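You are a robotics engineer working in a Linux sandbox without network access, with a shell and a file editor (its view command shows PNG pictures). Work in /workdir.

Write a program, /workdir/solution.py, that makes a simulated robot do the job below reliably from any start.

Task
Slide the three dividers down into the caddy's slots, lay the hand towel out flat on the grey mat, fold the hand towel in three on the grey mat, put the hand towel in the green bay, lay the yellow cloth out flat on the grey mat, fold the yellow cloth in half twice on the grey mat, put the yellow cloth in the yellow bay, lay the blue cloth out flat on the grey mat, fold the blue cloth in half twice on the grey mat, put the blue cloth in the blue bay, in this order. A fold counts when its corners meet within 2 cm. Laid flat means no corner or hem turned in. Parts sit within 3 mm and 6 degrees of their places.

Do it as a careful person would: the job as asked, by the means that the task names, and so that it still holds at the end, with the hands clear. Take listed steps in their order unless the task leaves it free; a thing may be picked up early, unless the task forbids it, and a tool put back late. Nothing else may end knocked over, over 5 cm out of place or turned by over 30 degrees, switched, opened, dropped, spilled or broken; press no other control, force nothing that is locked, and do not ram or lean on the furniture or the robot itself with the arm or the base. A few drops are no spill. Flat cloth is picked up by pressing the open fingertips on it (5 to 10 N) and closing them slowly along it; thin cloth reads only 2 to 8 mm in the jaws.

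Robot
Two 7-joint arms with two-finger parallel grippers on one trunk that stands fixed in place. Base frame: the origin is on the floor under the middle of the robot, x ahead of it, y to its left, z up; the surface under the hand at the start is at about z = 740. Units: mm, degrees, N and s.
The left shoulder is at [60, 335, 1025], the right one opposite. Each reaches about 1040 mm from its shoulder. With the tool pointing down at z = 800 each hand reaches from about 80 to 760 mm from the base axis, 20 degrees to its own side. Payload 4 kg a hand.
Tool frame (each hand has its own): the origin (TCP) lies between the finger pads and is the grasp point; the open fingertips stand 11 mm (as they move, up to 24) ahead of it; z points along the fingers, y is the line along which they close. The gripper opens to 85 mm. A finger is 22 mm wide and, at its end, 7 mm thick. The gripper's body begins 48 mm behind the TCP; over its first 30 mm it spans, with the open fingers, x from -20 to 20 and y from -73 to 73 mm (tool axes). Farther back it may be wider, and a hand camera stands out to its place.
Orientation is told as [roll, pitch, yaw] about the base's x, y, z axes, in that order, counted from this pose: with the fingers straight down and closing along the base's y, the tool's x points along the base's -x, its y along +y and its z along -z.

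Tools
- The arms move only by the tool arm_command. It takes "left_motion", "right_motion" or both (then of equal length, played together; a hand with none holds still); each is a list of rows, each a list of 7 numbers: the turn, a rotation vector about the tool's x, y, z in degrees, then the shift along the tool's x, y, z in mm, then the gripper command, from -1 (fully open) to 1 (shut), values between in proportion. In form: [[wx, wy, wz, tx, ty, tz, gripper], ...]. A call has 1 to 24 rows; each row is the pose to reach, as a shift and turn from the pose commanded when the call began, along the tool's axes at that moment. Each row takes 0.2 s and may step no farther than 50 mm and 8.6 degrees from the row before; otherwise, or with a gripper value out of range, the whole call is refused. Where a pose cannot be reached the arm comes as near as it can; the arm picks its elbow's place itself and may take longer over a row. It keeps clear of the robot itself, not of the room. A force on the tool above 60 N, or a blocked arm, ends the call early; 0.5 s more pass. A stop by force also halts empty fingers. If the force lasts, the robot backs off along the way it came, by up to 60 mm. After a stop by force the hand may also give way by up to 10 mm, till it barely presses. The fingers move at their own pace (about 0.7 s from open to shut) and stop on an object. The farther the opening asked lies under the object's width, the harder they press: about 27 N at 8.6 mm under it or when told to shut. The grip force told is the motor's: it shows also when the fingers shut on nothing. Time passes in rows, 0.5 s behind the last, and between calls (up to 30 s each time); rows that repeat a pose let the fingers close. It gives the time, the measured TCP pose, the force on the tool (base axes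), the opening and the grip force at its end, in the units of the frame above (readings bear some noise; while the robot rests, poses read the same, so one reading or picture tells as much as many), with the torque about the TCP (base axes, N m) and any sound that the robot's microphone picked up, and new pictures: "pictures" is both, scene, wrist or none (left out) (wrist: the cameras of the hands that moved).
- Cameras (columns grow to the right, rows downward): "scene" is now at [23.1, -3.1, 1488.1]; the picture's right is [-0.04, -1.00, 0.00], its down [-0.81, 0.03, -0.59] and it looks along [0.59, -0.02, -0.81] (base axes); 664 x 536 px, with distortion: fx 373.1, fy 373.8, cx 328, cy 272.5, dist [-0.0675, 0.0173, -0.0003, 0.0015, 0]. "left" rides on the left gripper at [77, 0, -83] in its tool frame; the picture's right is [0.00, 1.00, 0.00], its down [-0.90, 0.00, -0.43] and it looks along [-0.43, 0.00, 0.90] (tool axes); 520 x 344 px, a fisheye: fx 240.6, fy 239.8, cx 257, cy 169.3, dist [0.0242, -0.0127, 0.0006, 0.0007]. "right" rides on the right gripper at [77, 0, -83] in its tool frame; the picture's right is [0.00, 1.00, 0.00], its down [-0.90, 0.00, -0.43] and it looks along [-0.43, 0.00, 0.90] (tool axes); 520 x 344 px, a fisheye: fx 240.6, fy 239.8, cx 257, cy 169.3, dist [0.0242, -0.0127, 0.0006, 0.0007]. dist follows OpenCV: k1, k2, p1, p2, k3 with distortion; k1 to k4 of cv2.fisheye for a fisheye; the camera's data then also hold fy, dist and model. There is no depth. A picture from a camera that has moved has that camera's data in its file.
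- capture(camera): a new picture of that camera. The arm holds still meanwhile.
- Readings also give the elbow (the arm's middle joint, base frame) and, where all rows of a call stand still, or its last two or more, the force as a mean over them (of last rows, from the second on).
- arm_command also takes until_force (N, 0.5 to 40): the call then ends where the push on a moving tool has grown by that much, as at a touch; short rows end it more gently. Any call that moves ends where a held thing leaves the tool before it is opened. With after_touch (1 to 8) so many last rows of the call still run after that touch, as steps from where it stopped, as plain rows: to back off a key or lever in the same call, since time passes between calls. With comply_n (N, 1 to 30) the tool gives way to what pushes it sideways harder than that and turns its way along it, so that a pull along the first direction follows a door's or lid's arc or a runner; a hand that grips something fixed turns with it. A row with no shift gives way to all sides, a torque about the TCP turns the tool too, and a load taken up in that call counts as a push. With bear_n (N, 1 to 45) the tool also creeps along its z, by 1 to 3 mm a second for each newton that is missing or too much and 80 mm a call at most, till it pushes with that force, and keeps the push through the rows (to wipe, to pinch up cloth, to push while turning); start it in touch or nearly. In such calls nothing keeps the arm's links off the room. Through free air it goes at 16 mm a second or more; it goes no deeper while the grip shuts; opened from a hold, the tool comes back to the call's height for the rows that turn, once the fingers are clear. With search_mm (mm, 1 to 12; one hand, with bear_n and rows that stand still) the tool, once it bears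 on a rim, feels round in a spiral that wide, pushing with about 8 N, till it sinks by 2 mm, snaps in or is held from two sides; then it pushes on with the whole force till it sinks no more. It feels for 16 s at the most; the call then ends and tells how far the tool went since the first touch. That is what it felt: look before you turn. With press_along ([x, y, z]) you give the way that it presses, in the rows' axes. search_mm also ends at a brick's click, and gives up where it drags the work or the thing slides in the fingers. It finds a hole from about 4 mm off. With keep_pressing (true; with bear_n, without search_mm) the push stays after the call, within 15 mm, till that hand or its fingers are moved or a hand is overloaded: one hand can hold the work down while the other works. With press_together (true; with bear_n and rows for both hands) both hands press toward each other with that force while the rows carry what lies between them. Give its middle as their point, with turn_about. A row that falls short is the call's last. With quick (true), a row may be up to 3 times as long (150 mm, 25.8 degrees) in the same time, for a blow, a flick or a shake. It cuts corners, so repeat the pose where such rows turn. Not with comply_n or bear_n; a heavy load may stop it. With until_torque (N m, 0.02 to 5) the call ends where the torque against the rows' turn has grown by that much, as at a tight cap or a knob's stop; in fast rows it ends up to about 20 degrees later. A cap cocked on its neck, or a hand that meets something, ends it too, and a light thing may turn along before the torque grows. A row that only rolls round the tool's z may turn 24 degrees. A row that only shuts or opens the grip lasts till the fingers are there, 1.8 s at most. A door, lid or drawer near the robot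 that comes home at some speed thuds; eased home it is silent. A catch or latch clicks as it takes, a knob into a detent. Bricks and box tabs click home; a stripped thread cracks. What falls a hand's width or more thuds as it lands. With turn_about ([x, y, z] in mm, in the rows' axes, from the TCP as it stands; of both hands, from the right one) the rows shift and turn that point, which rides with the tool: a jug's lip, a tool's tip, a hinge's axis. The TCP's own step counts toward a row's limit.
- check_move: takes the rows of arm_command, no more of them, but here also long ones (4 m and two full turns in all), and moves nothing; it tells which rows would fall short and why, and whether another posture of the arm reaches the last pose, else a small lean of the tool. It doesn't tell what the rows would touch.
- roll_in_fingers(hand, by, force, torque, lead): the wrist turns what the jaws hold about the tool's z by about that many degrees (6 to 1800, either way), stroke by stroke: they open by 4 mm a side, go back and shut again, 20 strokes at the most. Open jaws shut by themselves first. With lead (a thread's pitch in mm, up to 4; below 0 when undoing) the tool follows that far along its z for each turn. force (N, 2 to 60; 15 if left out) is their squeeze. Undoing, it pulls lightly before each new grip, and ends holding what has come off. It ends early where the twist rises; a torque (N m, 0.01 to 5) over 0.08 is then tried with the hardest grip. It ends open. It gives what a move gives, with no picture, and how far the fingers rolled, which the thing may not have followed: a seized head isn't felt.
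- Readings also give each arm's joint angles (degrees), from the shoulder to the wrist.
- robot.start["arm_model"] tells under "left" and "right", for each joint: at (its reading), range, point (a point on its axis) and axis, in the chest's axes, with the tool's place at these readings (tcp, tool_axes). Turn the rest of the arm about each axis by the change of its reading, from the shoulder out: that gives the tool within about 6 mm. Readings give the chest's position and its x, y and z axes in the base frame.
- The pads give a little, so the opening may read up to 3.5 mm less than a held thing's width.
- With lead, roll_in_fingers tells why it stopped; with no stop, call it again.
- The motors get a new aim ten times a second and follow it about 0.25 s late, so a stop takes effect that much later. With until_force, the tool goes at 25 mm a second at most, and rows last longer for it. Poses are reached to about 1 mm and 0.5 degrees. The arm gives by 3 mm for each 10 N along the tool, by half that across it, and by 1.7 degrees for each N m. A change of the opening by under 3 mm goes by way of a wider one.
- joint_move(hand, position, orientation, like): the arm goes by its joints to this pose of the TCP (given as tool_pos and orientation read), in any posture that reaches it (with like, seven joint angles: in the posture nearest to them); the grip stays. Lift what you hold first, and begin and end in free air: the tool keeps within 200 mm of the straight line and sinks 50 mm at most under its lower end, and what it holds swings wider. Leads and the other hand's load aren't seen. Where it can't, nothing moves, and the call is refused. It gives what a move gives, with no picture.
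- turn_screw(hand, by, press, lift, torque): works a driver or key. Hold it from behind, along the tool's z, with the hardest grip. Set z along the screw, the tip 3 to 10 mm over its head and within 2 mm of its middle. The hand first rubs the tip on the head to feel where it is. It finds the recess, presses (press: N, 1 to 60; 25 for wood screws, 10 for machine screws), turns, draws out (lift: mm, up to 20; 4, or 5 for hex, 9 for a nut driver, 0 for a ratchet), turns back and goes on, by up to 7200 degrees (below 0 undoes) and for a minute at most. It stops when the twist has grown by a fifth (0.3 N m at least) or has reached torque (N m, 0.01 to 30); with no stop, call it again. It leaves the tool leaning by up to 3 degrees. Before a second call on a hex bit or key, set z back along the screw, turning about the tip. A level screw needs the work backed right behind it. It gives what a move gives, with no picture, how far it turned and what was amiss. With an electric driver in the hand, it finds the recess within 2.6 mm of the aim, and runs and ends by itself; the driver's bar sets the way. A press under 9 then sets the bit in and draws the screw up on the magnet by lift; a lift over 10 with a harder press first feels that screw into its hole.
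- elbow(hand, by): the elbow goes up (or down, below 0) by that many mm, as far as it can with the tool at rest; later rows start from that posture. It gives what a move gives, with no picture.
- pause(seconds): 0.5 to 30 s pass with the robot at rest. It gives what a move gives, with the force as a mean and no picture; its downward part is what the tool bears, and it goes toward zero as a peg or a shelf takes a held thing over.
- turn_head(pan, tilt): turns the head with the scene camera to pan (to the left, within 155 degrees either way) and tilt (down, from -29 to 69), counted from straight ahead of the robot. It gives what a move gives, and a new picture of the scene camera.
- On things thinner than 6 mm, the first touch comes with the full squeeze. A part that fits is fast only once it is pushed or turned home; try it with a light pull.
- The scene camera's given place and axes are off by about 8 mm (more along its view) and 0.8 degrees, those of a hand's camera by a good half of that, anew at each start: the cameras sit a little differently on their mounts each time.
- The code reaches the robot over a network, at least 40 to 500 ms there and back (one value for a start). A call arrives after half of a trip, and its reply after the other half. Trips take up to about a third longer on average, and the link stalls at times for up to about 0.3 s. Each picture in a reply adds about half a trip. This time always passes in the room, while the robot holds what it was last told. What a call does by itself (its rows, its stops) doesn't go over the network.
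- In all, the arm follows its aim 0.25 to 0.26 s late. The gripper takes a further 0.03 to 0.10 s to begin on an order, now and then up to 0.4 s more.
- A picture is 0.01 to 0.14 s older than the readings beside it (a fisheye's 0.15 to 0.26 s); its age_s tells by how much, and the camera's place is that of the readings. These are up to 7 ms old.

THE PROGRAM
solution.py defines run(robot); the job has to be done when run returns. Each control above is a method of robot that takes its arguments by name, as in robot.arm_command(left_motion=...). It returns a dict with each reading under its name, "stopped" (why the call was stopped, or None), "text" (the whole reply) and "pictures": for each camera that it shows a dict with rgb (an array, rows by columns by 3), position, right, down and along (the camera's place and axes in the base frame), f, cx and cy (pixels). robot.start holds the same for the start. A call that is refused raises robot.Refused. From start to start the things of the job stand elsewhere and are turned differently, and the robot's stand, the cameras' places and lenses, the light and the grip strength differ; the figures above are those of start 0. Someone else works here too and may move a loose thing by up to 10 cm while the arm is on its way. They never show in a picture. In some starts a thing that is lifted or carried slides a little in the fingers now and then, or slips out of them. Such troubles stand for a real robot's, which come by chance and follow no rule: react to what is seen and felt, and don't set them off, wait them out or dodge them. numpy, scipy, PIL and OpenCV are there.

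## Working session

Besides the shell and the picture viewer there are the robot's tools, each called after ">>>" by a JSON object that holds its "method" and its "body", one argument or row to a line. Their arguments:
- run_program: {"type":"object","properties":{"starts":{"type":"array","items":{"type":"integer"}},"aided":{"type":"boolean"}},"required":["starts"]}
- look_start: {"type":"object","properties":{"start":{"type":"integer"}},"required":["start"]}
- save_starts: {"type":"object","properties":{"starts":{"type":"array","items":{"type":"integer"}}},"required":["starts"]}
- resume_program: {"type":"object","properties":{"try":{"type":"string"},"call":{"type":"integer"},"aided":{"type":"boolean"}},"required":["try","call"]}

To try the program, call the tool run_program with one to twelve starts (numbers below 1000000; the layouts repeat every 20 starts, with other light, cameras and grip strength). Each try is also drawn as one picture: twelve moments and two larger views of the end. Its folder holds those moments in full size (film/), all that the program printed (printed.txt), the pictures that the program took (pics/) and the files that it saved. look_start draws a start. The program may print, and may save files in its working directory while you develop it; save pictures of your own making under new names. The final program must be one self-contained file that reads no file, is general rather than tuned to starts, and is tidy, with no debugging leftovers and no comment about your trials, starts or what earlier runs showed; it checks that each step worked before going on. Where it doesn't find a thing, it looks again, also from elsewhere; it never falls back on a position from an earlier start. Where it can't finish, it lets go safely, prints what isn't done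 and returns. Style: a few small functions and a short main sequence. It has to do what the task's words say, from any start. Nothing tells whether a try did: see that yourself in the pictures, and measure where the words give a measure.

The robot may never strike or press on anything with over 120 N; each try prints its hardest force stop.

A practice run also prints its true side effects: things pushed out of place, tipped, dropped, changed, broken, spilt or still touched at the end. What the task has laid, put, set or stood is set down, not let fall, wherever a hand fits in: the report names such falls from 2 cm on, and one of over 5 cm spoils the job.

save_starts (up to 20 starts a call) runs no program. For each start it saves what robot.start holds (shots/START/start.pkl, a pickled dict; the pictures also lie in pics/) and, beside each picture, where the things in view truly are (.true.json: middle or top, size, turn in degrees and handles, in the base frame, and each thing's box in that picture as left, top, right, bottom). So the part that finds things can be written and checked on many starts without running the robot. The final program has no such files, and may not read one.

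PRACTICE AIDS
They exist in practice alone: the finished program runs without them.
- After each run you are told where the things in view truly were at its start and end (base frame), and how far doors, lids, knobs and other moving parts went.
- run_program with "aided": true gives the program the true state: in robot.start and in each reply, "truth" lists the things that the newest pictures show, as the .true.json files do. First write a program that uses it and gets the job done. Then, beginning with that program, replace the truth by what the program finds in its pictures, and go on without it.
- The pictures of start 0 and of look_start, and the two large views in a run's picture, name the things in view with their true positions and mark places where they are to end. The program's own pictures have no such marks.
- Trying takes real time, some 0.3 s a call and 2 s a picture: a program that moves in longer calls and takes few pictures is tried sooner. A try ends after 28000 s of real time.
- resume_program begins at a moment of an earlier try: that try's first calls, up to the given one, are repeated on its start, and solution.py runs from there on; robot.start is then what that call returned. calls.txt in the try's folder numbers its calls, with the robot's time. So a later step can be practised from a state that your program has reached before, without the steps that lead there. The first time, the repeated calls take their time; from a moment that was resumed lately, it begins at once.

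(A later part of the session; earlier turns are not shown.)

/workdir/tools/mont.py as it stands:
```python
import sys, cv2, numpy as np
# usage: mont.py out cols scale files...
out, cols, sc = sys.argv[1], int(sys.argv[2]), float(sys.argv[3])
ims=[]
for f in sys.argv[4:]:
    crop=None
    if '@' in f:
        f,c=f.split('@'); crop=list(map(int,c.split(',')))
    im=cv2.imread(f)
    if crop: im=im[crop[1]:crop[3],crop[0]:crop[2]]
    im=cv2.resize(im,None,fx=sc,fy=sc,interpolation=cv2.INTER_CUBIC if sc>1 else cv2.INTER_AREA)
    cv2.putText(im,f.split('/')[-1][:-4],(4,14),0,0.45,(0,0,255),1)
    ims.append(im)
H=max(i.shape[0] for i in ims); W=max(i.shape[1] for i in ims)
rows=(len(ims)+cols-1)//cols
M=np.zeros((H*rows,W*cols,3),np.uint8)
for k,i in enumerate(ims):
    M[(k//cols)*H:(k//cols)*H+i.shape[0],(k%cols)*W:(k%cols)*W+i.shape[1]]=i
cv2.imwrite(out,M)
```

```bash
cd /workdir && cat src/dividers.py src/dev.py exp/e1.py build.sh
```

```text
# ---------------------------------------------------------------- the dividers

PLATE = np.array([86.0, 15.0])      # half the length and half the height of a divider
PLATE_GRASP = 24.0                  # the TCP's height over a held divider's middle
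LEAN = 15.0                         # the hand leans along a divider by so much, which gives its camera a view of the caddy
PLATE_CARRY = 60.0                  # the height of a carried divider's lower edge over the mat
HANDY = np.array([420.0, 120.0])    # both hands work easily about here


def other(hand):
    return HANDS[hand == "left"]


def easiest(hand, poses):
    return min(poses, key=lambda pose: strain(hand, pose) + 0.01 * abs(wind(hand, pose) - 170))


def slot_frame(caddy, slot):
    """A slot's pose, with its yaw pointing at the post."""
    return np.array([*placed(caddy, slot[:2]), caddy[2] + bearing(POST - slot[:2])])


def bar_plainness(light, points, pose, breadth):
    """By what share a bar is darker than what lies beside it, all along, and than what lies beyond both its ends."""
    def at(u, v):
        return lookup(light, points, placed(pose, np.stack(np.broadcast_arrays(u, v), -1)))

    along, ends = np.linspace(-76, 76, 20), np.array([-1.0, 1.0])
    beside = np.minimum(at(along, breadth / 2 + 4), at(along, -breadth / 2 - 4))
    return min(np.percentile(1 - at(along, 0) / beside, 30), 1.3 * (1 - np.median(at(along, 0)) / at(94 * ends, 0)).min())


def dark_bars(room, view, points, height, breadths):
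    """Dark bars as long as a divider, as (pose, breadth, plainness); the caddy's walls and filled slots are left out."""
    def bar(p, breadth):
        u, v = np.moveaxis(np.abs(p), -1, 0)
        inside, beside = (u < 86) & (v < breadth / 2), (u < 100) & (v < breadth / 2 + 8)
        return inside - (beside & ~inside) * 0.8 * inside.sum() / (beside & ~inside).sum()

    usable = view.clear.copy()
    rim = CADDY_HALF * np.array([(1, 1), (1, -1), (-1, -1), (-1, 1), (1, 1)])
    for ends in [*zip(rim, rim[1:]), *[(POST, 2 * np.array(slot) - POST) for slot in room.filled]]:
        for spot in placed(room.caddy, np.linspace(*ends, 40)):
            post = [at_height(spot + (u, v), room.mat + z) for u in (-7, 7) for v in (-7, 7) for z in (0, RIM + 2)]
            cv2.fillConvexPoly(usable, cv2.convexHull(np.int32(view.project(post))), 0)
    level, cell = at_height(points, room.mat + height), points[1, 0, 0] - points[0, 0, 0]
    light = view.sample(lightness(view.rgb), level, 1)
    dark = np.clip((0.78 - light / ndimage.grey_closing(light, int(48 / cell))) / 0.3, 0, 1)
    dark *= view.sample(usable, level) * room.on_mat(points)
    found = [matches(dark, points, lambda p: bar(p, breadth), (104, 104), range(0, 180, 3)) for breadth in breadths]
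    bars = []
    for _ in range(8):
        (pose, score), breadth = max(zip((peak(points, *maps) for maps in found), breadths), key=lambda f: f[0][1])
        if score < 0.2:
            break
        for scores, turns in found:
            scores[(np.abs(local(pose, points)) < (130, 22)).all(-1) & (np.abs(wrap(turns - pose[2], 180)) < 20)] = 0
        pose, half, _ = fit_box(dark, points, pose, np.array([86.5, breadth / 2]), give=(0, 1))
        bars.append((pose, 2 * abs(half[1]), bar_plainness(light, points, pose, 2 * abs(half[1]))))
    return sorted(bars, key=lambda bar: -bar[2])


def look_at_bar(room, hand, guess):
    """Looks straight down on a divider near guess, on a fallen one first. Gives its pose and its breadth, or None."""
    def rank(bar):
        aside = abs(local(bar[0], view.origin)[1])
        return aside - 200 * (bar[1] > 11 + 0.14 * aside)

    rig = room.rig
    for _ in range(4):
        poses = [rig.overlook(hand, at_height(guess, room.mat + 20), 250, yaw, pitch)
                 for yaw in (guess[2], guess[2] + 180) for pitch in (0, 10)]
        rig.travel({hand: easiest(hand, poses)}, room.mat + 110, opening=OPEN, rest=1)
        view = rig.look(hand)
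        points = grid(guess[:2] - 150, guess[:2] + 150, 1.5)
        bars = [bar for bar in dark_bars(room, view, points, RIM - 2, (5, 14)) if bar[1] < 20 and bar[2] > 0.19]
        bars += [bar for bar in dark_bars(room, view, points, 8, (28,)) if 20 < bar[1] < 38 and bar[2] > 0.3]
        print("bars", [(p, round(b), round(q, 2)) for p, b, q in bars])
        if not bars:
            return None
        pose, breadth, _ = min(bars, key=rank)
        if (np.abs(local(pose, guess)) < (25, 10)).all():
            return pose, breadth
        guess = pose
    return None


def find_divider(room):
    """A divider that is in no slot yet: the hand to take it with, its pose and its breadth seen from above."""
    view = room.rig.look("scene")
    room.map_mat(view)
    guesses = [bar[0] for bar in dark_bars(room, view, grid((200, -500), (950, 700), 2.5), 17, (12, 26))[:3]]
    for guess in guesses + [np.array([*placed(room.caddy, mid), room.caddy[2] + 90]) for mid, _ in BAYS.values()]:
        hand = min(HANDS, key=lambda h: length(guess[:2] - SHOULDER[h][:2]))
        room.park(other(hand))
        found = look_at_bar(room, hand, guess)
        if found:
            return hand, *found
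    raise Trouble("no divider is to be seen")


def holding_pose(hand, pose, z, lean):
    """A hand's pose for an upright divider with its middle at pose and z, leaning along it toward the shoulder."""
    yaws = (pose[2], pose[2] + 180)
    return easiest(hand, [np.array([*(pose[:2] + 0.4 * lean * heading(yaw)), z + PLATE_GRASP, 0, lean, yaw]) for yaw in yaws])


def clamp_bar(room, hand, pose, opening):
    """Straddles a fallen divider, feels for what it lies on and shuts. Gives the width that is held."""
    rig = room.rig
    above = easiest(hand, [np.array([*pose[:2], room.mat + 85, 0, 0, yaw]) for yaw in (pose[2], pose[2] + 180)])
    rig.move({hand: above}, opening=opening)
    rig.move({hand: shifted(above, dz=-72)}, speed=25, until_force=3)
    rig.grip([hand], 0, rows=8, bear_n=2)
    rig.move({hand: shifted(rig.pose(hand), dz=15)}, speed=40)
    return rig.width(hand)


def lay_bar(room, hand, spot):
    """Lays a divider that is held by its edges flat on the free mat, along x."""
    rig = room.rig
    above = easiest(hand, [np.array([*spot, room.mat + 60, 0, 0, yaw]) for yaw in (0, 180)])
    if not rig.travel({hand: above}, room.mat + 85, speed=150):
        rig.move({hand: shifted(above, dz=-45)}, speed=25, until_force=3)
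    rig.grip([hand], 46)
    rig.move({hand: shifted(rig.pose(hand), dz=60)})


def hand_over(room, pose):
    """The left hand lifts a divider that lies flat along x by its edges, and the right one takes it by its faces."""
    rig = room.rig
    pose = np.array([*pose[:2], wrap(pose[2], 180)])
    if not 25 < clamp_bar(room, "left", np.array([*placed(pose, (50, 0)), pose[2]]), 46) < 33:
        raise Trouble("the fallen divider was missed")
    slant = np.sqrt(0.5)
    middle = at_height(pose[:2], room.mat + 60)
    giver = np.array([*middle + (50, 20.5 * slant, 20.5 * slant), 45, 0, 180])
    taker = np.array([*middle + (-10, -PLATE_GRASP * slant, PLATE_GRASP * slant), 45, 0, 0])
    ready = shifted(taker, dy=-35, dz=35)
    if rig.move({"left": [shifted(rig.pose("left"), dz=30), giver]}, speed=100):
        raise Trouble("the fallen divider slipped")
    rig.travel({"right": shifted(ready, dy=-50, dz=50)}, room.mat + 140, opening=30)
    rig.move({"right": [ready, taker]}, speed=60)
    rig.grip(["right"], 0, rows=5)
    rig.grip(["left"], 48)
    rig.move({"left": shifted(giver, dy=70, dz=70)}, speed=100)
    room.park("left")
    rig.move({"right": np.array([*middle[:2], room.mat + PLATE_CARRY + 40, 0, 0, 0])}, speed=100)


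def take_divider(room):
    """Takes a divider upright, from its holder or from where it fell. Gives the hand."""
    rig = room.rig
    for _ in range(3):
        hand, pose, breadth = find_divider(room)
        spot = room.free_spot((125, 70), HANDY)
        if breadth < 10:
            hold = holding_pose(hand, pose, room.mat + FLOOR + PLATE[1], LEAN)
            rig.move({hand: shifted(hold, dz=28)}, opening=26)
            if not rig.move({hand: hold}, speed=25, until_force=5):
                rig.grip([hand], 0, rows=4)
            rig.move({hand: shifted(rig.pose(hand), dz=42)}, speed=100)
            return hand
        if hand == "left" and breadth > 26 and abs(wrap(pose[2], 180)) < 15 and length(pose[:2] - spot) < 160:
            hand_over(room, pose)
            return "right"
        if clamp_bar(room, hand, pose, 46) < 6:
            rig.move({hand: shifted(rig.pose(hand), dz=30)}, speed=100)
            return hand
        lay_bar(room, hand, spot)
        room.park(hand)
    raise Trouble("a fallen divider could not be taken up")


def plate_in_plane(view, frame, z):
    """A divider in the upright plane through frame: how far along it, how high and at what slope, and how plainly."""
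    def rim(p):
        beyond = (np.abs(p) - PLATE).max(-1) - 0.5
        return np.where(np.abs(beyond) < 5, -np.sign(beyond), 0)

    points = grid((-160, -50), (160, 50), 1.0)
    dark = view.sample(darkness(view.rgb), at_height(placed(frame, points * [1, 0]), z + points[..., 1]))
    rough, _ = peak(points, *matches(dark, points, rim, (95, 60), range(-24, 25, 2)))
    pose, _, contrast = fit_box(dark, points, rough, PLATE + 0.7)
    return pose + [0, z, 0], contrast


def side_views(room, hand, frame, height):
    """Poses from which a hand's camera sees the faces of a divider that stands at frame."""
    return [room.rig.overlook(hand, at_height(placed([*frame[:2], yaw], (0, side * 175)), room.mat + height), 215, yaw)
            for yaw in (frame[2], frame[2] + 180) for side in (-1, 1)]


def holds_divider(rig, hand):
    return rig.opening[hand] == 0 and 1.5 < rig.width(hand) < 6


def carry_divider(room, hand, frame):
    rig = room.rig
    hover = holding_pose(hand, frame, room.mat + PLATE_CARRY + PLATE[1], LEAN * (rig.pose(hand)[4] > LEAN / 2))
    if not holds_divider(rig, hand) or rig.travel({hand: hover}, hover[2], speed=160, rest=1) or not holds_divider(rig, hand):
        raise Trouble("the divider is not in the fingers")


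def inspect_grasp(room, hand):
    """Shows the held divider to the other hand. Gives the TCP's place in its frame and the pitch that levels it."""
    rig, watcher = room.rig, other(hand)
    carry_divider(room, hand, np.array([*room.free_spot((125, 70), HANDY), 0]))
    now = rig.pose(hand)
    frame = now[[0, 1, 5]]
    poses = [pose for pose in side_views(room, watcher, frame, PLATE_CARRY - 15) if (pose[1] - now[1]) * SIDE[watcher] > 0]
    rig.travel({watcher: easiest(watcher, poses)}, room.mat + 130, opening=OPEN, rest=1)
    seen, contrast = plate_in_plane(rig.look(watcher), frame, now[2] - PLATE_GRASP)
    room.park(watcher)
    print("seen", seen, contrast, now)
    if contrast < 0.3:
        raise Trouble("the divider is not seen in the hand")
    return local(seen, (0, now[2])), now[4] + seen[2]


def sight_caddy(room, hand):
    """Corrects the caddy's pose by a picture from a hand's camera, and gives that view."""
    picture = room.rig.picture(hand)
    pose, mount = fit_caddy([picture], room.caddy, room.mat + FLOOR, room.rig.mounts[hand])
    print("caddy", pose)
    room.sure = pose is not None
    if not room.sure:
        raise Trouble("the caddy is not where it was")
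    room.caddy = pose
    return View(picture, mount)


def push_in(room, hand, slot, grasp, overshoot):
    """Tips one end of the held divider into its slot, slides it up to the post, levels it and pushes it home."""
    def carrying(along, z, slope):
        """The hand's pose that has the divider's middle so far toward the post, at z, with that end sloping up."""
        ahead, up = placed([0, z, facing * slope], grasp[0])
        spot = placed(frame, (along + facing * ahead, 0))
        return np.array([*spot, up, 0, grasp[1] - facing * slope, frame[2] + 90 - 90 * facing])

    rig = room.rig
    carry_divider(room, hand, slot_frame(room.caddy, slot))
    sight_caddy(room, hand)
    frame = slot_frame(room.caddy, slot)
    facing = np.sign(heading(rig.pose(hand)[5]) @ heading(frame[2]))
    home, rim = room.mat + FLOOR + PLATE[1], room.mat + RIM + PLATE[1]
    rig.move({hand: carrying(-3, rim + 9, -3)}, speed=60)
    stopped = rig.move({hand: [carrying(-3, rim - 0.5, -3), carrying(overshoot, rim - 0.5, -3),
                               carrying(overshoot, rim - 4, 0), carrying(0, rim - 8, 0)]}, speed=14, rest=2)
    print("force", rig.force(hand), rig.last[hand + "_wrist_torque"], rig.pose(hand) - carrying(0, rim - 8, 0))
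    if not stopped and rig.force(hand)[2] < 6:
        rig.move({hand: carrying(0, home - 5, 0)}, speed=20, until_force=12)
        print("home", rig.force(hand), rig.pose(hand) - carrying(0, home, 0))
        if rig.pose(hand)[2] < carrying(0, home + 4, 0)[2]:
            rig.grip([hand], 24)
    rig.move({hand: shifted(rig.pose(hand), dz=50)}, speed=60, rest=1)
    if rig.opening[hand] == 0:
        raise Trouble("the divider did not go in")


def seated(room, hand, slot):
    """Whether a hand's camera shows a divider level and at the bottom of this slot."""
    frame, home = slot_frame(room.caddy, slot), room.mat + FLOOR + PLATE[1]
    pose = min(side_views(room, hand, frame, FLOOR + PLATE[1]),
               key=lambda p: 10 * strain(hand, p) + length(p[:2] - room.caddy[:2]) + abs(wrap(p[5] - room.rig.pose(hand)[5])))
    room.rig.travel({hand: pose}, room.mat + 110, opening=OPEN, rest=1)
    view = sight_caddy(room, hand)
    (along, z, slope), contrast = plate_in_plane(view, slot_frame(room.caddy, slot), home)
    print("seated", along, z - home, slope, contrast)
    return contrast > 0.3 and abs(along) < 10 and abs(z - home) < 3.5 and abs(slope) < 1.6


def fit_divider(room, slot):
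    rig, hand = room.rig, "left"
    for overshoot in (1.0, 2.0, 0.0, 1.0, 3.0, -1.0, 1.0, 2.0):
        try:
            if not holds_divider(rig, hand):
                room.park(*HANDS)
                hand = take_divider(room)
            grasp = inspect_grasp(room, hand)
            room.find_caddy()
            push_in(room, hand, slot, grasp, overshoot)
            if seated(room, hand, slot):
                room.filled.append(slot)
                return
        except Trouble as trouble:
            print("Trying again:", trouble)
    raise Trouble("a slot is still empty")


# ---- development only
import pickle, time, sys, os, builtins, traceback
np.set_printoptions(suppress=True, precision=1, linewidth=220)
_log = open("log.txt", "w"); _t0 = time.time(); _n = [0]; _clock = [0.0]
_fails = [0]; MAX_FAILS = [3]
def print(*a, **k):
    if a and a[0] == "Trying again:":
        _fails[0] += 1
        if _fails[0] > MAX_FAILS[0]:
            builtins.print("GIVING UP", *a, file=_log, flush=True); raise SystemError("dev: too many troubles")
    builtins.print("[%d %.0fs r%.0f]" % (_n[0], _clock[0], time.time() - _t0), *a, file=_log, flush=True)
class Spy:
    def __init__(self, robot):
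        self._r = robot; self.start = robot.start; self.Refused = robot.Refused; self.truth = robot.start.get("truth"); self.calls = open("spy.txt", "w")
    def __getattr__(self, name):
        f = getattr(self._r, name)
        def call(**k):
            _n[0] += 1
            r = f(**k)
            _clock[0] = r.get("clock", _clock[0])
            if r.get("truth"): self.truth = r["truth"]
            if name == "capture":
                return r
            if name != "check_move":
                builtins.print(_n[0], name, {a: (len(b) if "motion" in a else b) for a, b in k.items()}, r.get("clock"), *[(r[h + "_tool_pos"], r[h + "_orientation"], r[h + "_contact_force"], r[h + "_width"], r[h + "_grasp_force"], r[h + "_joint angles"]) for h in HANDS if h + "_motion" in k or k.get("hand") == h], r["stopped"], file=self.calls, flush=True)
                odd = [l for l in r["text"].split("\n") if not l.startswith(("left", "right", "clock", "chest", "head", "stopped in row", "stops so far"))]
                if odd: print("TEXT", odd)
                if r["stopped"] and "as much as was asked" not in r["stopped"]: print("STOP", r["stopped"])
            return r
        return call
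os.makedirs("v", exist_ok=True)
_pic = Rig.picture
def _picture(self, camera):
    p = _pic(self, camera)
    pickle.dump((camera, p, self.mounts[camera], {k: v for k, v in self.last.items() if k not in ("pictures", "text", "arm_model")}, dict(self.opening)), open("v/%04d.pkl" % _n[0], "wb"))
    return p
Rig.picture = _picture
def save_state(room, tag):
    d = {k: v for k, v in room.__dict__.items() if k != "rig"}
    pickle.dump((d, room.rig.mounts, room.rig.seats, dict(room.rig.opening)), open("state_%s.pkl" % tag, "wb"))
    print("STATE", tag)
def load_state(robot, path):
    d, mounts, seats, opening = pickle.load(open(path, "rb"))
    rig = Rig.__new__(Rig); rig.robot = robot; rig.last = robot.start; rig.mounts, rig.seats, rig.opening = mounts, seats, opening
    room = Room(rig); room.__dict__.update(d)
    if "left_tool_pos" not in rig.last:
        rig.last = robot.pause(seconds=0.5)
    return room
START = int(os.getcwd().split("start")[-1].split("_")[0]) if "start" in os.getcwd() else 0
os.makedirs("o", exist_ok=True)
def draw(outline, tag, marks=()):
    v, pts = outline.view, outline.grid
    im = np.ascontiguousarray(v.sample(v.rgb, at_height(pts, 744))[::-1, ::-1, ::-1])
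    px = lambda p: tuple(int(x) for x in (pts[-1, -1] - p)[::-1])
    for c in outline.corners:
        if c.score > 0.02:
            cv2.line(im, px(c.tip + 6 * heading(c.outward)), px(c.tip + 22 * heading(c.outward)), (0, 0, 255), 2)
            cv2.putText(im, "%d" % (100 * c.score), px(c.tip + 38 * heading(c.outward) + (-6, 12)), 0, 0.7, (0, 0, 0), 2)
    for m in marks:
        cv2.circle(im, px(np.asarray(m)[:2]), 14, (255, 0, 255), 2)
    cv2.putText(im, "%d:%d %s" % (START, _n[0], tag), (70, 95), 0, 0.9, (255, 255, 255), 2)
    cv2.imwrite("o/%04d.png" % _n[0], im[60:-60, 60:-60])
def run(robot):
    try:
        dev(Spy(robot))
    except Exception:
        print("dev stop" if "dev: too" in traceback.format_exc() else traceback.format_exc()[-700:]); builtins.print(traceback.format_exc()[-80:])
def drop_test(room):
    rig = room.rig; rng = np.random.default_rng(START); MAX_FAILS[0] = 4
    for i, slot in enumerate(SLOTS):
        if i == 1:
            room.park(*HANDS)
            hand = take_divider(room)
            now = rig.pose(hand); goal = np.array([420, 120, now[2], 0, 15, 180.0]); t = {0: 0.9, 1: 0.5, 2: 0.12}[START % 3]
            goal[5] = now[5] + wrap(goal[5] - now[5])
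            rig.move({hand: now + t * (goal - now)})
            rig.grip([hand], 40, rows=1); print("DROPPED at", rig.pose(hand))
        fit_divider(room, slot)
    room.park(*HANDS)

def corner_grip(room, hand, c, inset=14):
    return [reach(hand, at_height(c.tip - inset * heading(c.outward), room.mat), c.outward + k) for k in (90, -90)]

def cost(hand, p): return 5 * strain(hand, p) + length(p[3:5]) + 0.05 * abs(wind(hand, p) - 180)

def single(room, colour, outline, c):
    rig = room.rig
    hand, pose = min(((h, p) for h in HANDS for p in corner_grip(room, h, c)), key=lambda hp: cost(*hp) + 10 * (hp[0] == "right"))
    room.park(other(hand))
    pinch(room, {hand: pose}); rig.picture(hand)
    hang = np.hypot(*SIZES[colour]) + 10
    S, E = ((430, 70), (430, 530)) if hand == "left" else ((590, 90), (290, 400))
    way = bearing(np.subtract(E, S))
    end = min((aloft(hand, at_height(E, room.mat + 12), way + k) for k in (90, -90)), key=lambda p: cost(hand, p))
    up = aloft(hand, at_height(rig.pose(hand)[:2] * 0.8 + 0.2 * np.array(S), room.mat + hang * 0.8), rig.pose(hand)[5])
    print("stop", rig.move({hand: [up, aloft(hand, at_height(S, room.mat + hang + 30), end[5])]}, rest=4), rig.width(hand))
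    rig.picture("scene")
    print("stop", rig.move({hand: [aloft(hand, at_height(S, room.mat + hang - 10), end[5]), end]}, speed=180), rig.width(hand))
    release(room, [hand])

def double(room, colour, outline, a, b):
    rig = room.rig
    if (a.tip - b.tip) @ [0.4, 1] < 0: a, b = b, a
    turn = wrap(90 - bearing(a.tip - b.tip))
    grips, yaws = {}, {}
    for hand, c, y in (("left", a, 400), ("right", b, 70)):
        opts = []
        for p in corner_grip(room, hand, c):
            final = p[5] + turn + wrap(90 - p[5] - turn, 180)
            q = np.array([430, y, 900, 0, 0, final])
            opts.append((cost(hand, p) + cost(hand, q), p, final))
        _, grips[hand], yaws[hand] = min(opts, key=lambda o: o[0])
    room.park("left", "right")
    pinch(room, grips); rig.picture("left"); rig.picture("right")
    d = length(rig.pose("left")[:2] - rig.pose("right")[:2])
    def both(x, z, d): return {h: aloft(h, (x, 235 + SIDE[h] * d / 2, room.mat + z), yaws[h]) for h in HANDS}
    top = max(SIZES[colour]) + 30
    rig.move({h: shifted(rig.pose(h), dz=120) for h in HANDS})
    print("stop", rig.move(both(520, top, min(d, 240) * 0.9), rest=2))
    rig.picture("scene")
    goal = both(520, top, np.hypot(*SIZES[colour]))
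    print("stop", rig.move(goal, speed=25, until_force=2.0))
    tips = {h: rig.pose(h)[:3] + TIP * tool_axes(rig.pose(h))[:, 2] for h in HANDS}
    d = length(tips["left"] - tips["right"])
    print("taut", d, {h: (rig.force(h), rig.width(h)) for h in HANDS})
    rig.picture("scene")
    d -= 8
    path = [both(600, top, d), both(590, top - 50, d), both(275, 14, d)]
    print("stop", rig.move({h: [p[h] for p in path] for h in HANDS}, speed=160), {h: (rig.pose(h) - path[-1][h], rig.width(h)) for h in HANDS})
    rig.picture("left"); rig.picture("right")
    release(room, HANDS)

def dev(robot):
    room = Room(Rig(robot)); rig = room.rig
    room.survey()
    save_state(room, "survey")
    if START < 200: return drop_test(room)
    colour = ["green", "yellow", "blue"][START % 3]
    for k in range(6):
        outline = view_cloth(room, colour)
        good = [c for c in outline.corners if c.score > 0.3]
        pairs = [(a, b) for i, a in enumerate(good) for b in good[:i] if 170 < length(a.tip - b.tip) < max(SIZES[colour]) + 20]
        print("outline", k, outline.area, cv2.minAreaRect(np.float32(outline.rim)), [(c.tip, round(c.score, 2)) for c in good])
        if k == 5: draw(outline, "end"); break
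        if k > 0 and pairs:
            a, b = max(pairs, key=lambda p: p[0].score * p[1].score * abs(unit(p[0].tip - p[1].tip) @ [0.4, 1]))
            draw(outline, "two", [a.tip, b.tip]); double(room, colour, outline, a, b)
        else:
            c = max(outline.corners, key=lambda c: (c.score + 0.05) * (1 if k == 0 else 2 - (c.tip[1] - 50) / 500))
            draw(outline, "one", [c.tip]); single(room, colour, outline, c)
#!/bin/bash
# usage: build.sh experiment.py   (dev build)  |  build.sh (final build)
cd /workdir/src
parts=""; for f in base vision rig caddy dividers cloth main; do [ -f $f.py ] && parts="$parts $f.py"; done
if [ -n "$1" ]; then cat $parts dev.py ../exp/$1 > ../solution.py; else cat $parts > ../solution.py; fi
python3 -m py_compile ../solution.py && wc -l ../solution.py
```

```bash
cd /workdir && for r in 201 204 207; do ls runs/010_start$r/o; done; python3 tools/mont.py view/m.png 6 0.5 runs/010_start201/o/*.png runs/010_start204/o/*.png runs/010_start207/o/*.png; for r in 201 204 207; do echo == $r; grep -E "pinched|taut|STOP|stop |Error" runs/010_start$r/log.txt | cut -c1-200 | tail -32; done
```

```text
0035.png
0053.png
0081.png
0110.png
0127.png
0144.png
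0035.png
0053.png
0081.png
0110.png
0139.png
0168.png
0035.png
0053.png
0082.png
0110.png
0139.png
0156.png
== 201
[40 142s r226] STOP stopped in row 4 (right hand): the held thing left the tool; the commanded pose is now the measured one
[40 142s r226] pinched {'right': (0.0, 25.9)}
[42 147s r231] stop None 0.0
[44 152s r236] stop None 0.0
[59 206s r312] pinched {'left': (4.4, 6.6), 'right': (4.4, 31.3)}
[63 212s r331] stop None
[65 214s r337] stop stopped in row 3 (left hand): the force on the tool changed by as much as was asked; the commanded pose now lies on the row's line, as far along as the tool got
[65 214s r337] taut 199.85610042892688 {'left': (array([ 0.6, -2.3,  0.2]), 4.4), 'right': (array([-1. ,  2.1, -0.9]), 4.0)}
[67 219s r353] stop None {'left': (array([-1.7,  0.4,  1.3,  0.1,  0.1,  0.4]), 4.4), 'right': (array([ 0. , -1.4,  2.1,  0. , -0.3, -0.6]), 4.0)}
[87 271s r424] pinched {'left': (4.0, 8.9), 'right': (0.0, 25.9)}
[91 277s r437] stop None
[94 284s r451] stop None
[94 284s r451] taut 457.2398215342206 {'left': (array([-0.2,  0.2, -0.1]), 4.0), 'right': (array([ 0.5, -0.2,  0.2]), 0.0)}
[96 289s r463] stop None {'left': (array([-1. , -3.3,  2.6, -0.1,  0.4,  0.1]), 4.0), 'right': (array([ 7.1,  3.5, 19.2,  1.1,  1.4, -0.5]), 0.0)}
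[114 332s r518] pinched {'left': (2.9, 8.4)}
[116 338s r530] stop None 2.9
[118 343s r540] stop None 2.9
[131 374s r579] pinched {'left': (4.3, 10.5)}
[133 378s r588] stop None 4.3
[135 384s r601] stop None 4.3
== 204
[40 129s r213] STOP stopped in row 4 (right hand): the held thing left the tool; the commanded pose is now the measured one
[40 129s r213] pinched {'right': (0.7, 0.0)}
[42 134s r217] stop None 0.7
[44 139s r221] stop None 0.7
[59 190s r287] pinched {'left': (4.6, 6.0), 'right': (6.4, 5.8)}
[63 196s r306] stop None
[65 197s r311] stop stopped in row 3 (right hand): the force on the tool changed by as much as was asked; the commanded pose now lies on the row's line, as far along as the tool got
[65 197s r311] taut 201.3189407349328 {'left': (array([-0.4, -2.7,  0. ]), 4.6), 'right': (array([-1. ,  4.5,  0.1]), 6.1)}
[67 202s r326] stop None {'left': (array([-2.4,  3.3, -0.8, -0.1,  0.1, -0.3]), 4.6), 'right': (array([-1.5, -0.6, -0.4,  0.2, -0.5, -0.5]), 6.8)}
[87 244s r380] pinched {'left': (0.3, 22.8), 'right': (0.1, 23.5)}
[91 249s r387] stop None
[94 255s r394] stop None
[94 255s r394] taut 458.64677376226047 {'left': (array([-0.1,  0.3, -0.5]), 0.3), 'right': (array([-0.3, -0.1, -0.1]), 0.1)}
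[96 260s r400] STOP stopped in row 19 (right hand): the force on the tool passed its limit at 60 N (the readings are from after the stop); the commanded pose is now the measured one
[96 260s r400] stop stopped in row 19 (right hand): the force on the tool passed its limit at 60 N (the readings are from after the stop); the commanded pose is now the measured one {'left': (array([2
[116 299s r445] pinched {'left': (0.2, 23.4), 'right': (0.0, 23.3)}
[120 304s r451] stop None
[123 310s r457] stop None
[123 310s r457] taut 457.05955444261946 {'left': (array([ 0.7,  0.3, -0.4]), 0.2), 'right': (array([-0.3,  0.1, -0.1]), 0.0)}
[125 315s r462] stop None {'left': (array([-2.6,  1.9, -3.1, -0.2,  0. , -0.4]), 0.2), 'right': (array([ 8.5,  2.3, 19.5,  1.6,  1.6, -0.3]), 0.0)}
[145 353s r502] STOP stopped in row 3 (right hand): the held thing left the tool; the commanded pose is now the measured one
[145 353s r502] pinched {'left': (3.7, 29.0), 'right': (0.1, 23.1)}
[149 357s r515] stop None
[152 364s r532] stop None
[152 364s r532] taut 454.66070159033023 {'left': (array([-0.8,  0.6,  0.5]), 3.7), 'right': (array([-0.3,  0.3, -0.2]), 0.1)}
[154 369s r544] stop None {'left': (array([-1.9, -2.5,  2.6,  0.1,  0.1,  0.1]), 3.7), 'right': (array([-2.1, -2.8, -1.2,  0. ,  0. , -0.1]), 0.1)}
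== 207
[40 134s r233] STOP stopped in row 4 (right hand): the held thing left the tool; the commanded pose is now the measured one
[40 134s r233] pinched {'right': (0.0, 23.1)}
[42 139s r237] stop None 0.0
[44 145s r242] stop None 0.0
[59 199s r310] pinched {'left': (4.3, 5.9), 'right': (4.5, 28.2)}
[63 206s r332] stop None
[66 212s r347] stop stopped in row 8 (left hand): the force on the tool changed by as much as was asked; the commanded pose now lies on the row's line, as far along as the tool got
[66 212s r347] taut 396.32463409114456 {'left': (array([-0.1, -1.5, -0.2]), 4.3), 'right': (array([0.6, 2.5, 0.2]), 3.5)}
[68 217s r360] stop None {'left': (array([ 0.6, -1.3,  0.8, -0.1, -0.1,  0.1]), 4.2), 'right': (array([-4.8,  0.2,  1.1, -0.1, -0.1, -0.1]), 3.2)}
[88 273s r428] pinched {'left': (3.5, 28.7), 'right': (3.8, 7.0)}
[92 278s r444] stop None
[94 280s r450] stop stopped in row 5 (left hand): the force on the tool changed by as much as was asked; the commanded pose now lies on the row's line, as far along as the tool got
[94 280s r450] taut 226.98923224031503 {'left': (array([ 0.5, -2.1,  0.5]), 3.5), 'right': (array([ 0.8,  2.9, -0.9]), 3.1)}
[96 285s r462] stop None {'left': (array([-1.5,  1.7,  1. , -0.4,  0. , -0.1]), 3.5), 'right': (array([-0.1, -1.4, -2.7,  0.1,  0.1, -0. ]), 3.1)}
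[116 324s r511] STOP stopped in row 4 (right hand): the held thing left the tool; the commanded pose is now the measured one
[116 324s r511] pinched {'left': (3.7, 28.8), 'right': (0.2, 23.6)}
[120 329s r525] stop None
[123 336s r539] stop None
[123 336s r539] taut 457.0799633601385 {'left': (array([ 0. , -0.4,  0.3]), 2.4), 'right': (array([-0.2, -0.4, -0.3]), 0.2)}
[125 341s r552] stop None {'left': (array([-2.7, -2.5,  5. ,  0.2, -0.2,  0.2]), 2.4), 'right': (array([ 9.7,  3.3, 19.3,  1.7,  1.3, -0.1]), 0.2)}
[143 377s r598] pinched {'left': (0.2, 0.1)}
[145 381s r603] stop None 0.2
[147 386s r608] stop None 0.2
```

View /workdir/view/m.png

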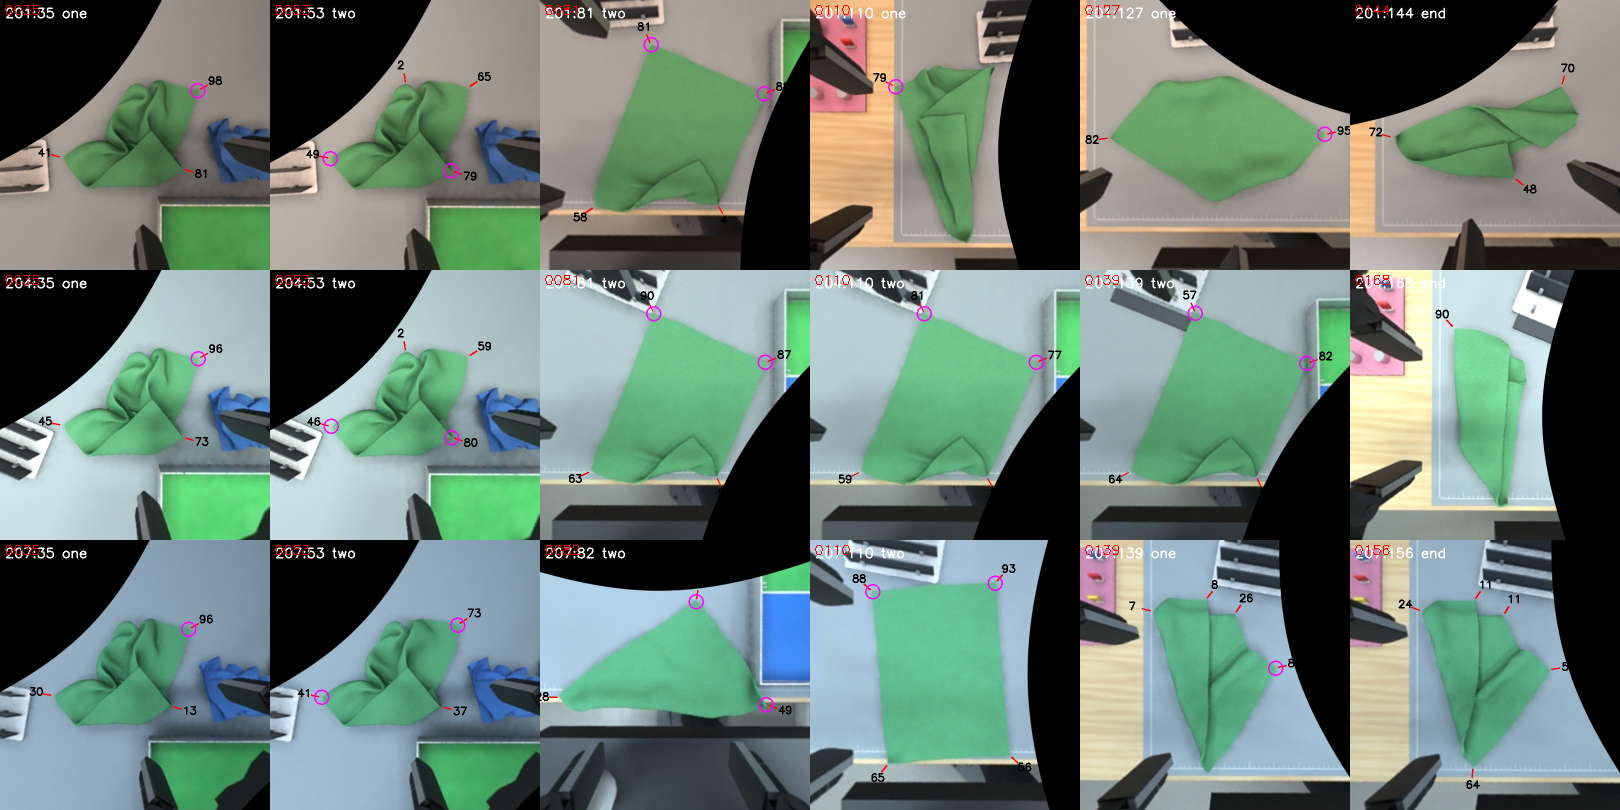

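```bash
cd /workdir && python3 tools/mont.py view/m.png 6 0.5 runs/010_start203/o/*.png runs/010_start206/o/*.png runs/010_start209/o/*.png runs/010_start205/o/*.png runs/010_start208/o/*.png; for r in 203 209 205 208; do echo == $r; grep -E "pinched|taut|STOP|Error|touch" runs/010_start$r/log.txt | sed 's/array//g; s/the commanded pose.*//' | cut -c1-200 | tail -22; done; grep outline runs/010_start207/log.txt | cut -c1-300
```

```text
== 203
[37 107s r203] touch {'right': (([-1.1, -0.1,  2.4, -0.3,  0.1,  0.3]), ([0. , 0.2, 2.2]))}
[39 112s r214] pinched {'right': (0.2, 23.6)}
[54 143s r249] touch {'right': (([  -0.3,    0.8,    4.4,   -0.2,    0. , -359.9]), ([-0.8,  0.7,  2. ]))}
[56 152s r269] pinched {'right': (0.9, 0.0)}
[74 199s r312] touch {'left': (([-0.7,  1.1,  4. , -0.5,  0.1,  0.1]), ([1. , 0.8, 0.6])), 'right': (([  0.1,   0. ,   1. ,  -0.3,  -0.1, 360. ]), ([ 1.3, -0.6,  1.8]))}
[76 208s r336] pinched {'left': (0.0, 23.3), 'right': (0.0, 23.2)}
[83 221s r352] taut 396.8220474571845 {'left': (([-0.5,  0. , -1.2]), 0.0), 'right': (([-0.6,  1.1,  0.4]), 0.0)}
[103 269s r391] touch {'left': (([ 0.2, -1.8,  1.6,  0. , -0.1,  0.1]), ([-0.5, -0.1,  1.2]))}
[105 274s r401] pinched {'left': (0.0, 23.4)}
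[121 309s r431] touch {'right': (([ 3.2, -3.1,  0.9,  0.1, -0.2, -0.3]), ([0.1, 0.9, 3. ]))}
[123 314s r440] pinched {'right': (0.0, 22.6)}
== 209
[37 112s r203] touch {'right': (([ 0.4,  1. ,  2. , -0.1,  0. ,  0.1]), ([-0.1,  0.7,  2.7]))}
[39 121s r232] STOP stopped in row 4 (right hand): the held thing left the tool; 
[39 121s r232] pinched {'right': (0.1, 0.1)}
[54 153s r264] touch {'right': (([-0.7,  0.5,  3.5, -0.1,  0. , -0.1]), ([0.8, 0. , 1.8]))}
[56 162s r286] pinched {'right': (3.0, 8.1)}
[73 210s r345] touch {'left': (([ 0.9,  0.4,  0.2, -0.3,  0. , -0.1]), ([-0.5,  0.5,  0.3])), 'right': (([ 1. ,  1.4,  1.2, -0.1,  0.2, -0.2]), ([ 0.5, -0.5,  0.9]))}
[75 215s r357] pinched {'left': (2.1, 19.7), 'right': (1.6, 19.9)}
[81 221s r374] taut 218.67268108756048 {'left': (([-0.4, -2.6, -0.4]), 2.1), 'right': (([ 0.4,  2.8, -0.3]), 1.6)}
[101 260s r418] touch {'left': (([   1.2,   -0.7,    3. ,    0.1,    0.2, -360.2]), ([ 0.4, -0.7,  0.2])), 'right': (([ 0.4,  0. ,  1.2, -0.1,  0.2, -0. ]), ([ 0. , -0.2,  1.7]))}
[103 269s r437] STOP stopped in row 3 (left hand): the held thing left the tool; 
[103 269s r437] pinched {'left': (0.0, 16.4), 'right': (2.7, 5.9)}
[109 277s r454] taut 394.42043389582244 {'left': (([ 0.2, -0.9,  0.5]), 0.0), 'right': (([0.3, 0.5, 0.1]), 2.7)}
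[127 314s r494] touch {'left': (([ -0.8,  -2.3,   0.9,   0. ,  -0.1, 360.1]), ([-0.9,  0.2,  2. ]))}
[129 324s r510] pinched {'left': (3.4, 3.2)}
== 205
[37 122s r210] touch {'right': (([ 0.8, -1.5,  0.1,  0.2, -0.1,  0.1]), ([-0.7,  0.4,  1. ]))}
[39 128s r223] pinched {'right': (2.0, 27.4)}
[54 162s r268] touch {'left': (([  2.4,   0.4,   0. ,  -0.2,   0. , 360. ]), ([-1.3,  0. ,  2. ]))}
[56 171s r281] pinched {'left': (0.1, 0.1)}
[71 202s r311] touch {'left': (([  0.3,   1.6,  -0.5,  -0.4,   0.2, 359.8]), ([0.1, 0.1, 1.1]))}
[73 212s r326] pinched {'left': (0.1, 0.1)}
[89 247s r355] touch {'right': (([   1.7,    1.4,    0.7,    0.1,    0. , -360.1]), ([-0.4,  0.7,  1. ]))}
[91 257s r369] pinched {'right': (1.9, 7.5)}
[107 296s r408] touch {'left': (([  -0.4,    1.2,    0.2,    0.2,    0. , -360. ]), ([0.1, 0.1, 1. ]))}
[109 306s r426] pinched {'left': (2.5, 15.0)}
== 208
[37 119s r213] touch {'right': (([ 0. , -0.3,  0.2,  0.1,  0.1,  0. ]), ([-1.2, -1.2,  1.2]))}
[39 131s r237] pinched {'right': (2.7, 3.9)}
[56 184s r300] touch {'left': (([ 0.3, -0.7,  0.4,  0. ,  0. , -0.2]), ([ 0.4, -0.3,  0.1])), 'right': (([ 1.1,  1.1, -0.1, -0.2,  0. , -0.1]), ([0.3, 0.1, 1.3]))}
[58 194s r319] pinched {'left': (3.2, 3.7), 'right': (2.8, 5.0)}
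[64 202s r338] taut 219.83030258527305 {'left': (([ 0.3, -0.9,  0.6]), 2.7), 'right': (([-0.4,  0.9, -0.6]), 2.8)}
[84 252s r393] touch {'left': (([ 0.8, -0.9,  0.2, -0.1,  0.2, -0. ]), ([-0.7, -0.6,  0.3])), 'right': (([ 0.4,  0.3,  0.2, -0.1, -0.1, -0.1]), ([0.5, 0.3, 0.9]))}
[86 262s r411] STOP stopped in row 4 (right hand): the held thing left the tool; 
[86 262s r411] pinched {'left': (1.9, 20.7), 'right': (0.0, 16.7)}
[92 274s r436] taut 420.10782750585236 {'left': (([ 0.4,  0.2, -0.6]), 1.9), 'right': (([-0.3, -0.4,  0.2]), 0.0)}
[112 315s r479] touch {'left': (([ 0.2, -0.8,  0.4, -0.2, -0.1, -0.1]), ([-0.2,  0.8,  0.4])), 'right': (([-0.1,  0.7,  4.2,  0.1,  0.1, -0.1]), ([-0.7, -0.4,  1.2]))}
[114 330s r506] pinched {'left': (2.4, 4.9), 'right': (2.5, 21.0)}
[121 343s r537] taut 235.60157885597846 {'left': (([-0.2, -2.3, -0.7]), 2.4), 'right': (([-0.1,  3.4,  0.1]), 2.5)}
[139 390s r591] touch {'left': (([-0.4, -0.2,  1.2,  0. ,  0. ,  0.1]), ([0.6, 0.5, 2. ]))}
[141 400s r616] pinched {'left': (2.7, 2.7)}
[35 108s r202] outline 0 35241.0 ((723.215576171875, 48.13664245605469), (185.23333740234375, 292.00115966796875), 48.155216217041016) [(array([821.1, -63.7]), np.float64(0.97)), (array([687.6, 206.6]), np.float64(0.3))]
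[53 168s r261] outline 1 36327.0 ((726.2396850585938, 45.03033447265625), (188.00250244140625, 299.9840087890625), 48.53203201293945) [(array([831.7, -64.7]), np.float64(0.74)), (array([687.5, 207.1]), np.float64(0.42)), (array([669.1, -30.6]), np.float64(0.37))]
[82 245s r393] outline 2 51810.0 ((247.40130615234375, 192.01292419433594), (249.1841278076172, 349.96417236328125), 32.37603759765625) [(array([437.2, 125. ]), np.float64(0.78)), (array([231. , -15.1]), np.float64(0.49))]
[110 305s r484] outline 3 84504.0 ((418.6324462890625, 260.9045715332031), (350.25262451171875, 246.27162170410156), 4.557722568511963) [(array([598.1, 152.4]), np.float64(0.94)), (array([581.5, 397.2]), np.float64(0.88)), (array([237.9, 365.2]), np.float64(0.66)), (array([253.5, 123.7]), np.float64
[139 360s r577] outline 4 45586.0 ((453.1514892578125, 433.979736328125), (351.3382568359375, 202.94931030273438), 19.589706420898438) [(array([462.7, 327.9]), np.float64(0.83))]
[156 399s r622] outline 5 45815.0 ((457.11798095703125, 422.0015869140625), (335.0495910644531, 210.36614990234375), 15.949892044067383) [(array([268.7, 464.7]), np.float64(0.65)), (array([461.7, 312.7]), np.float64(0.59))]
```

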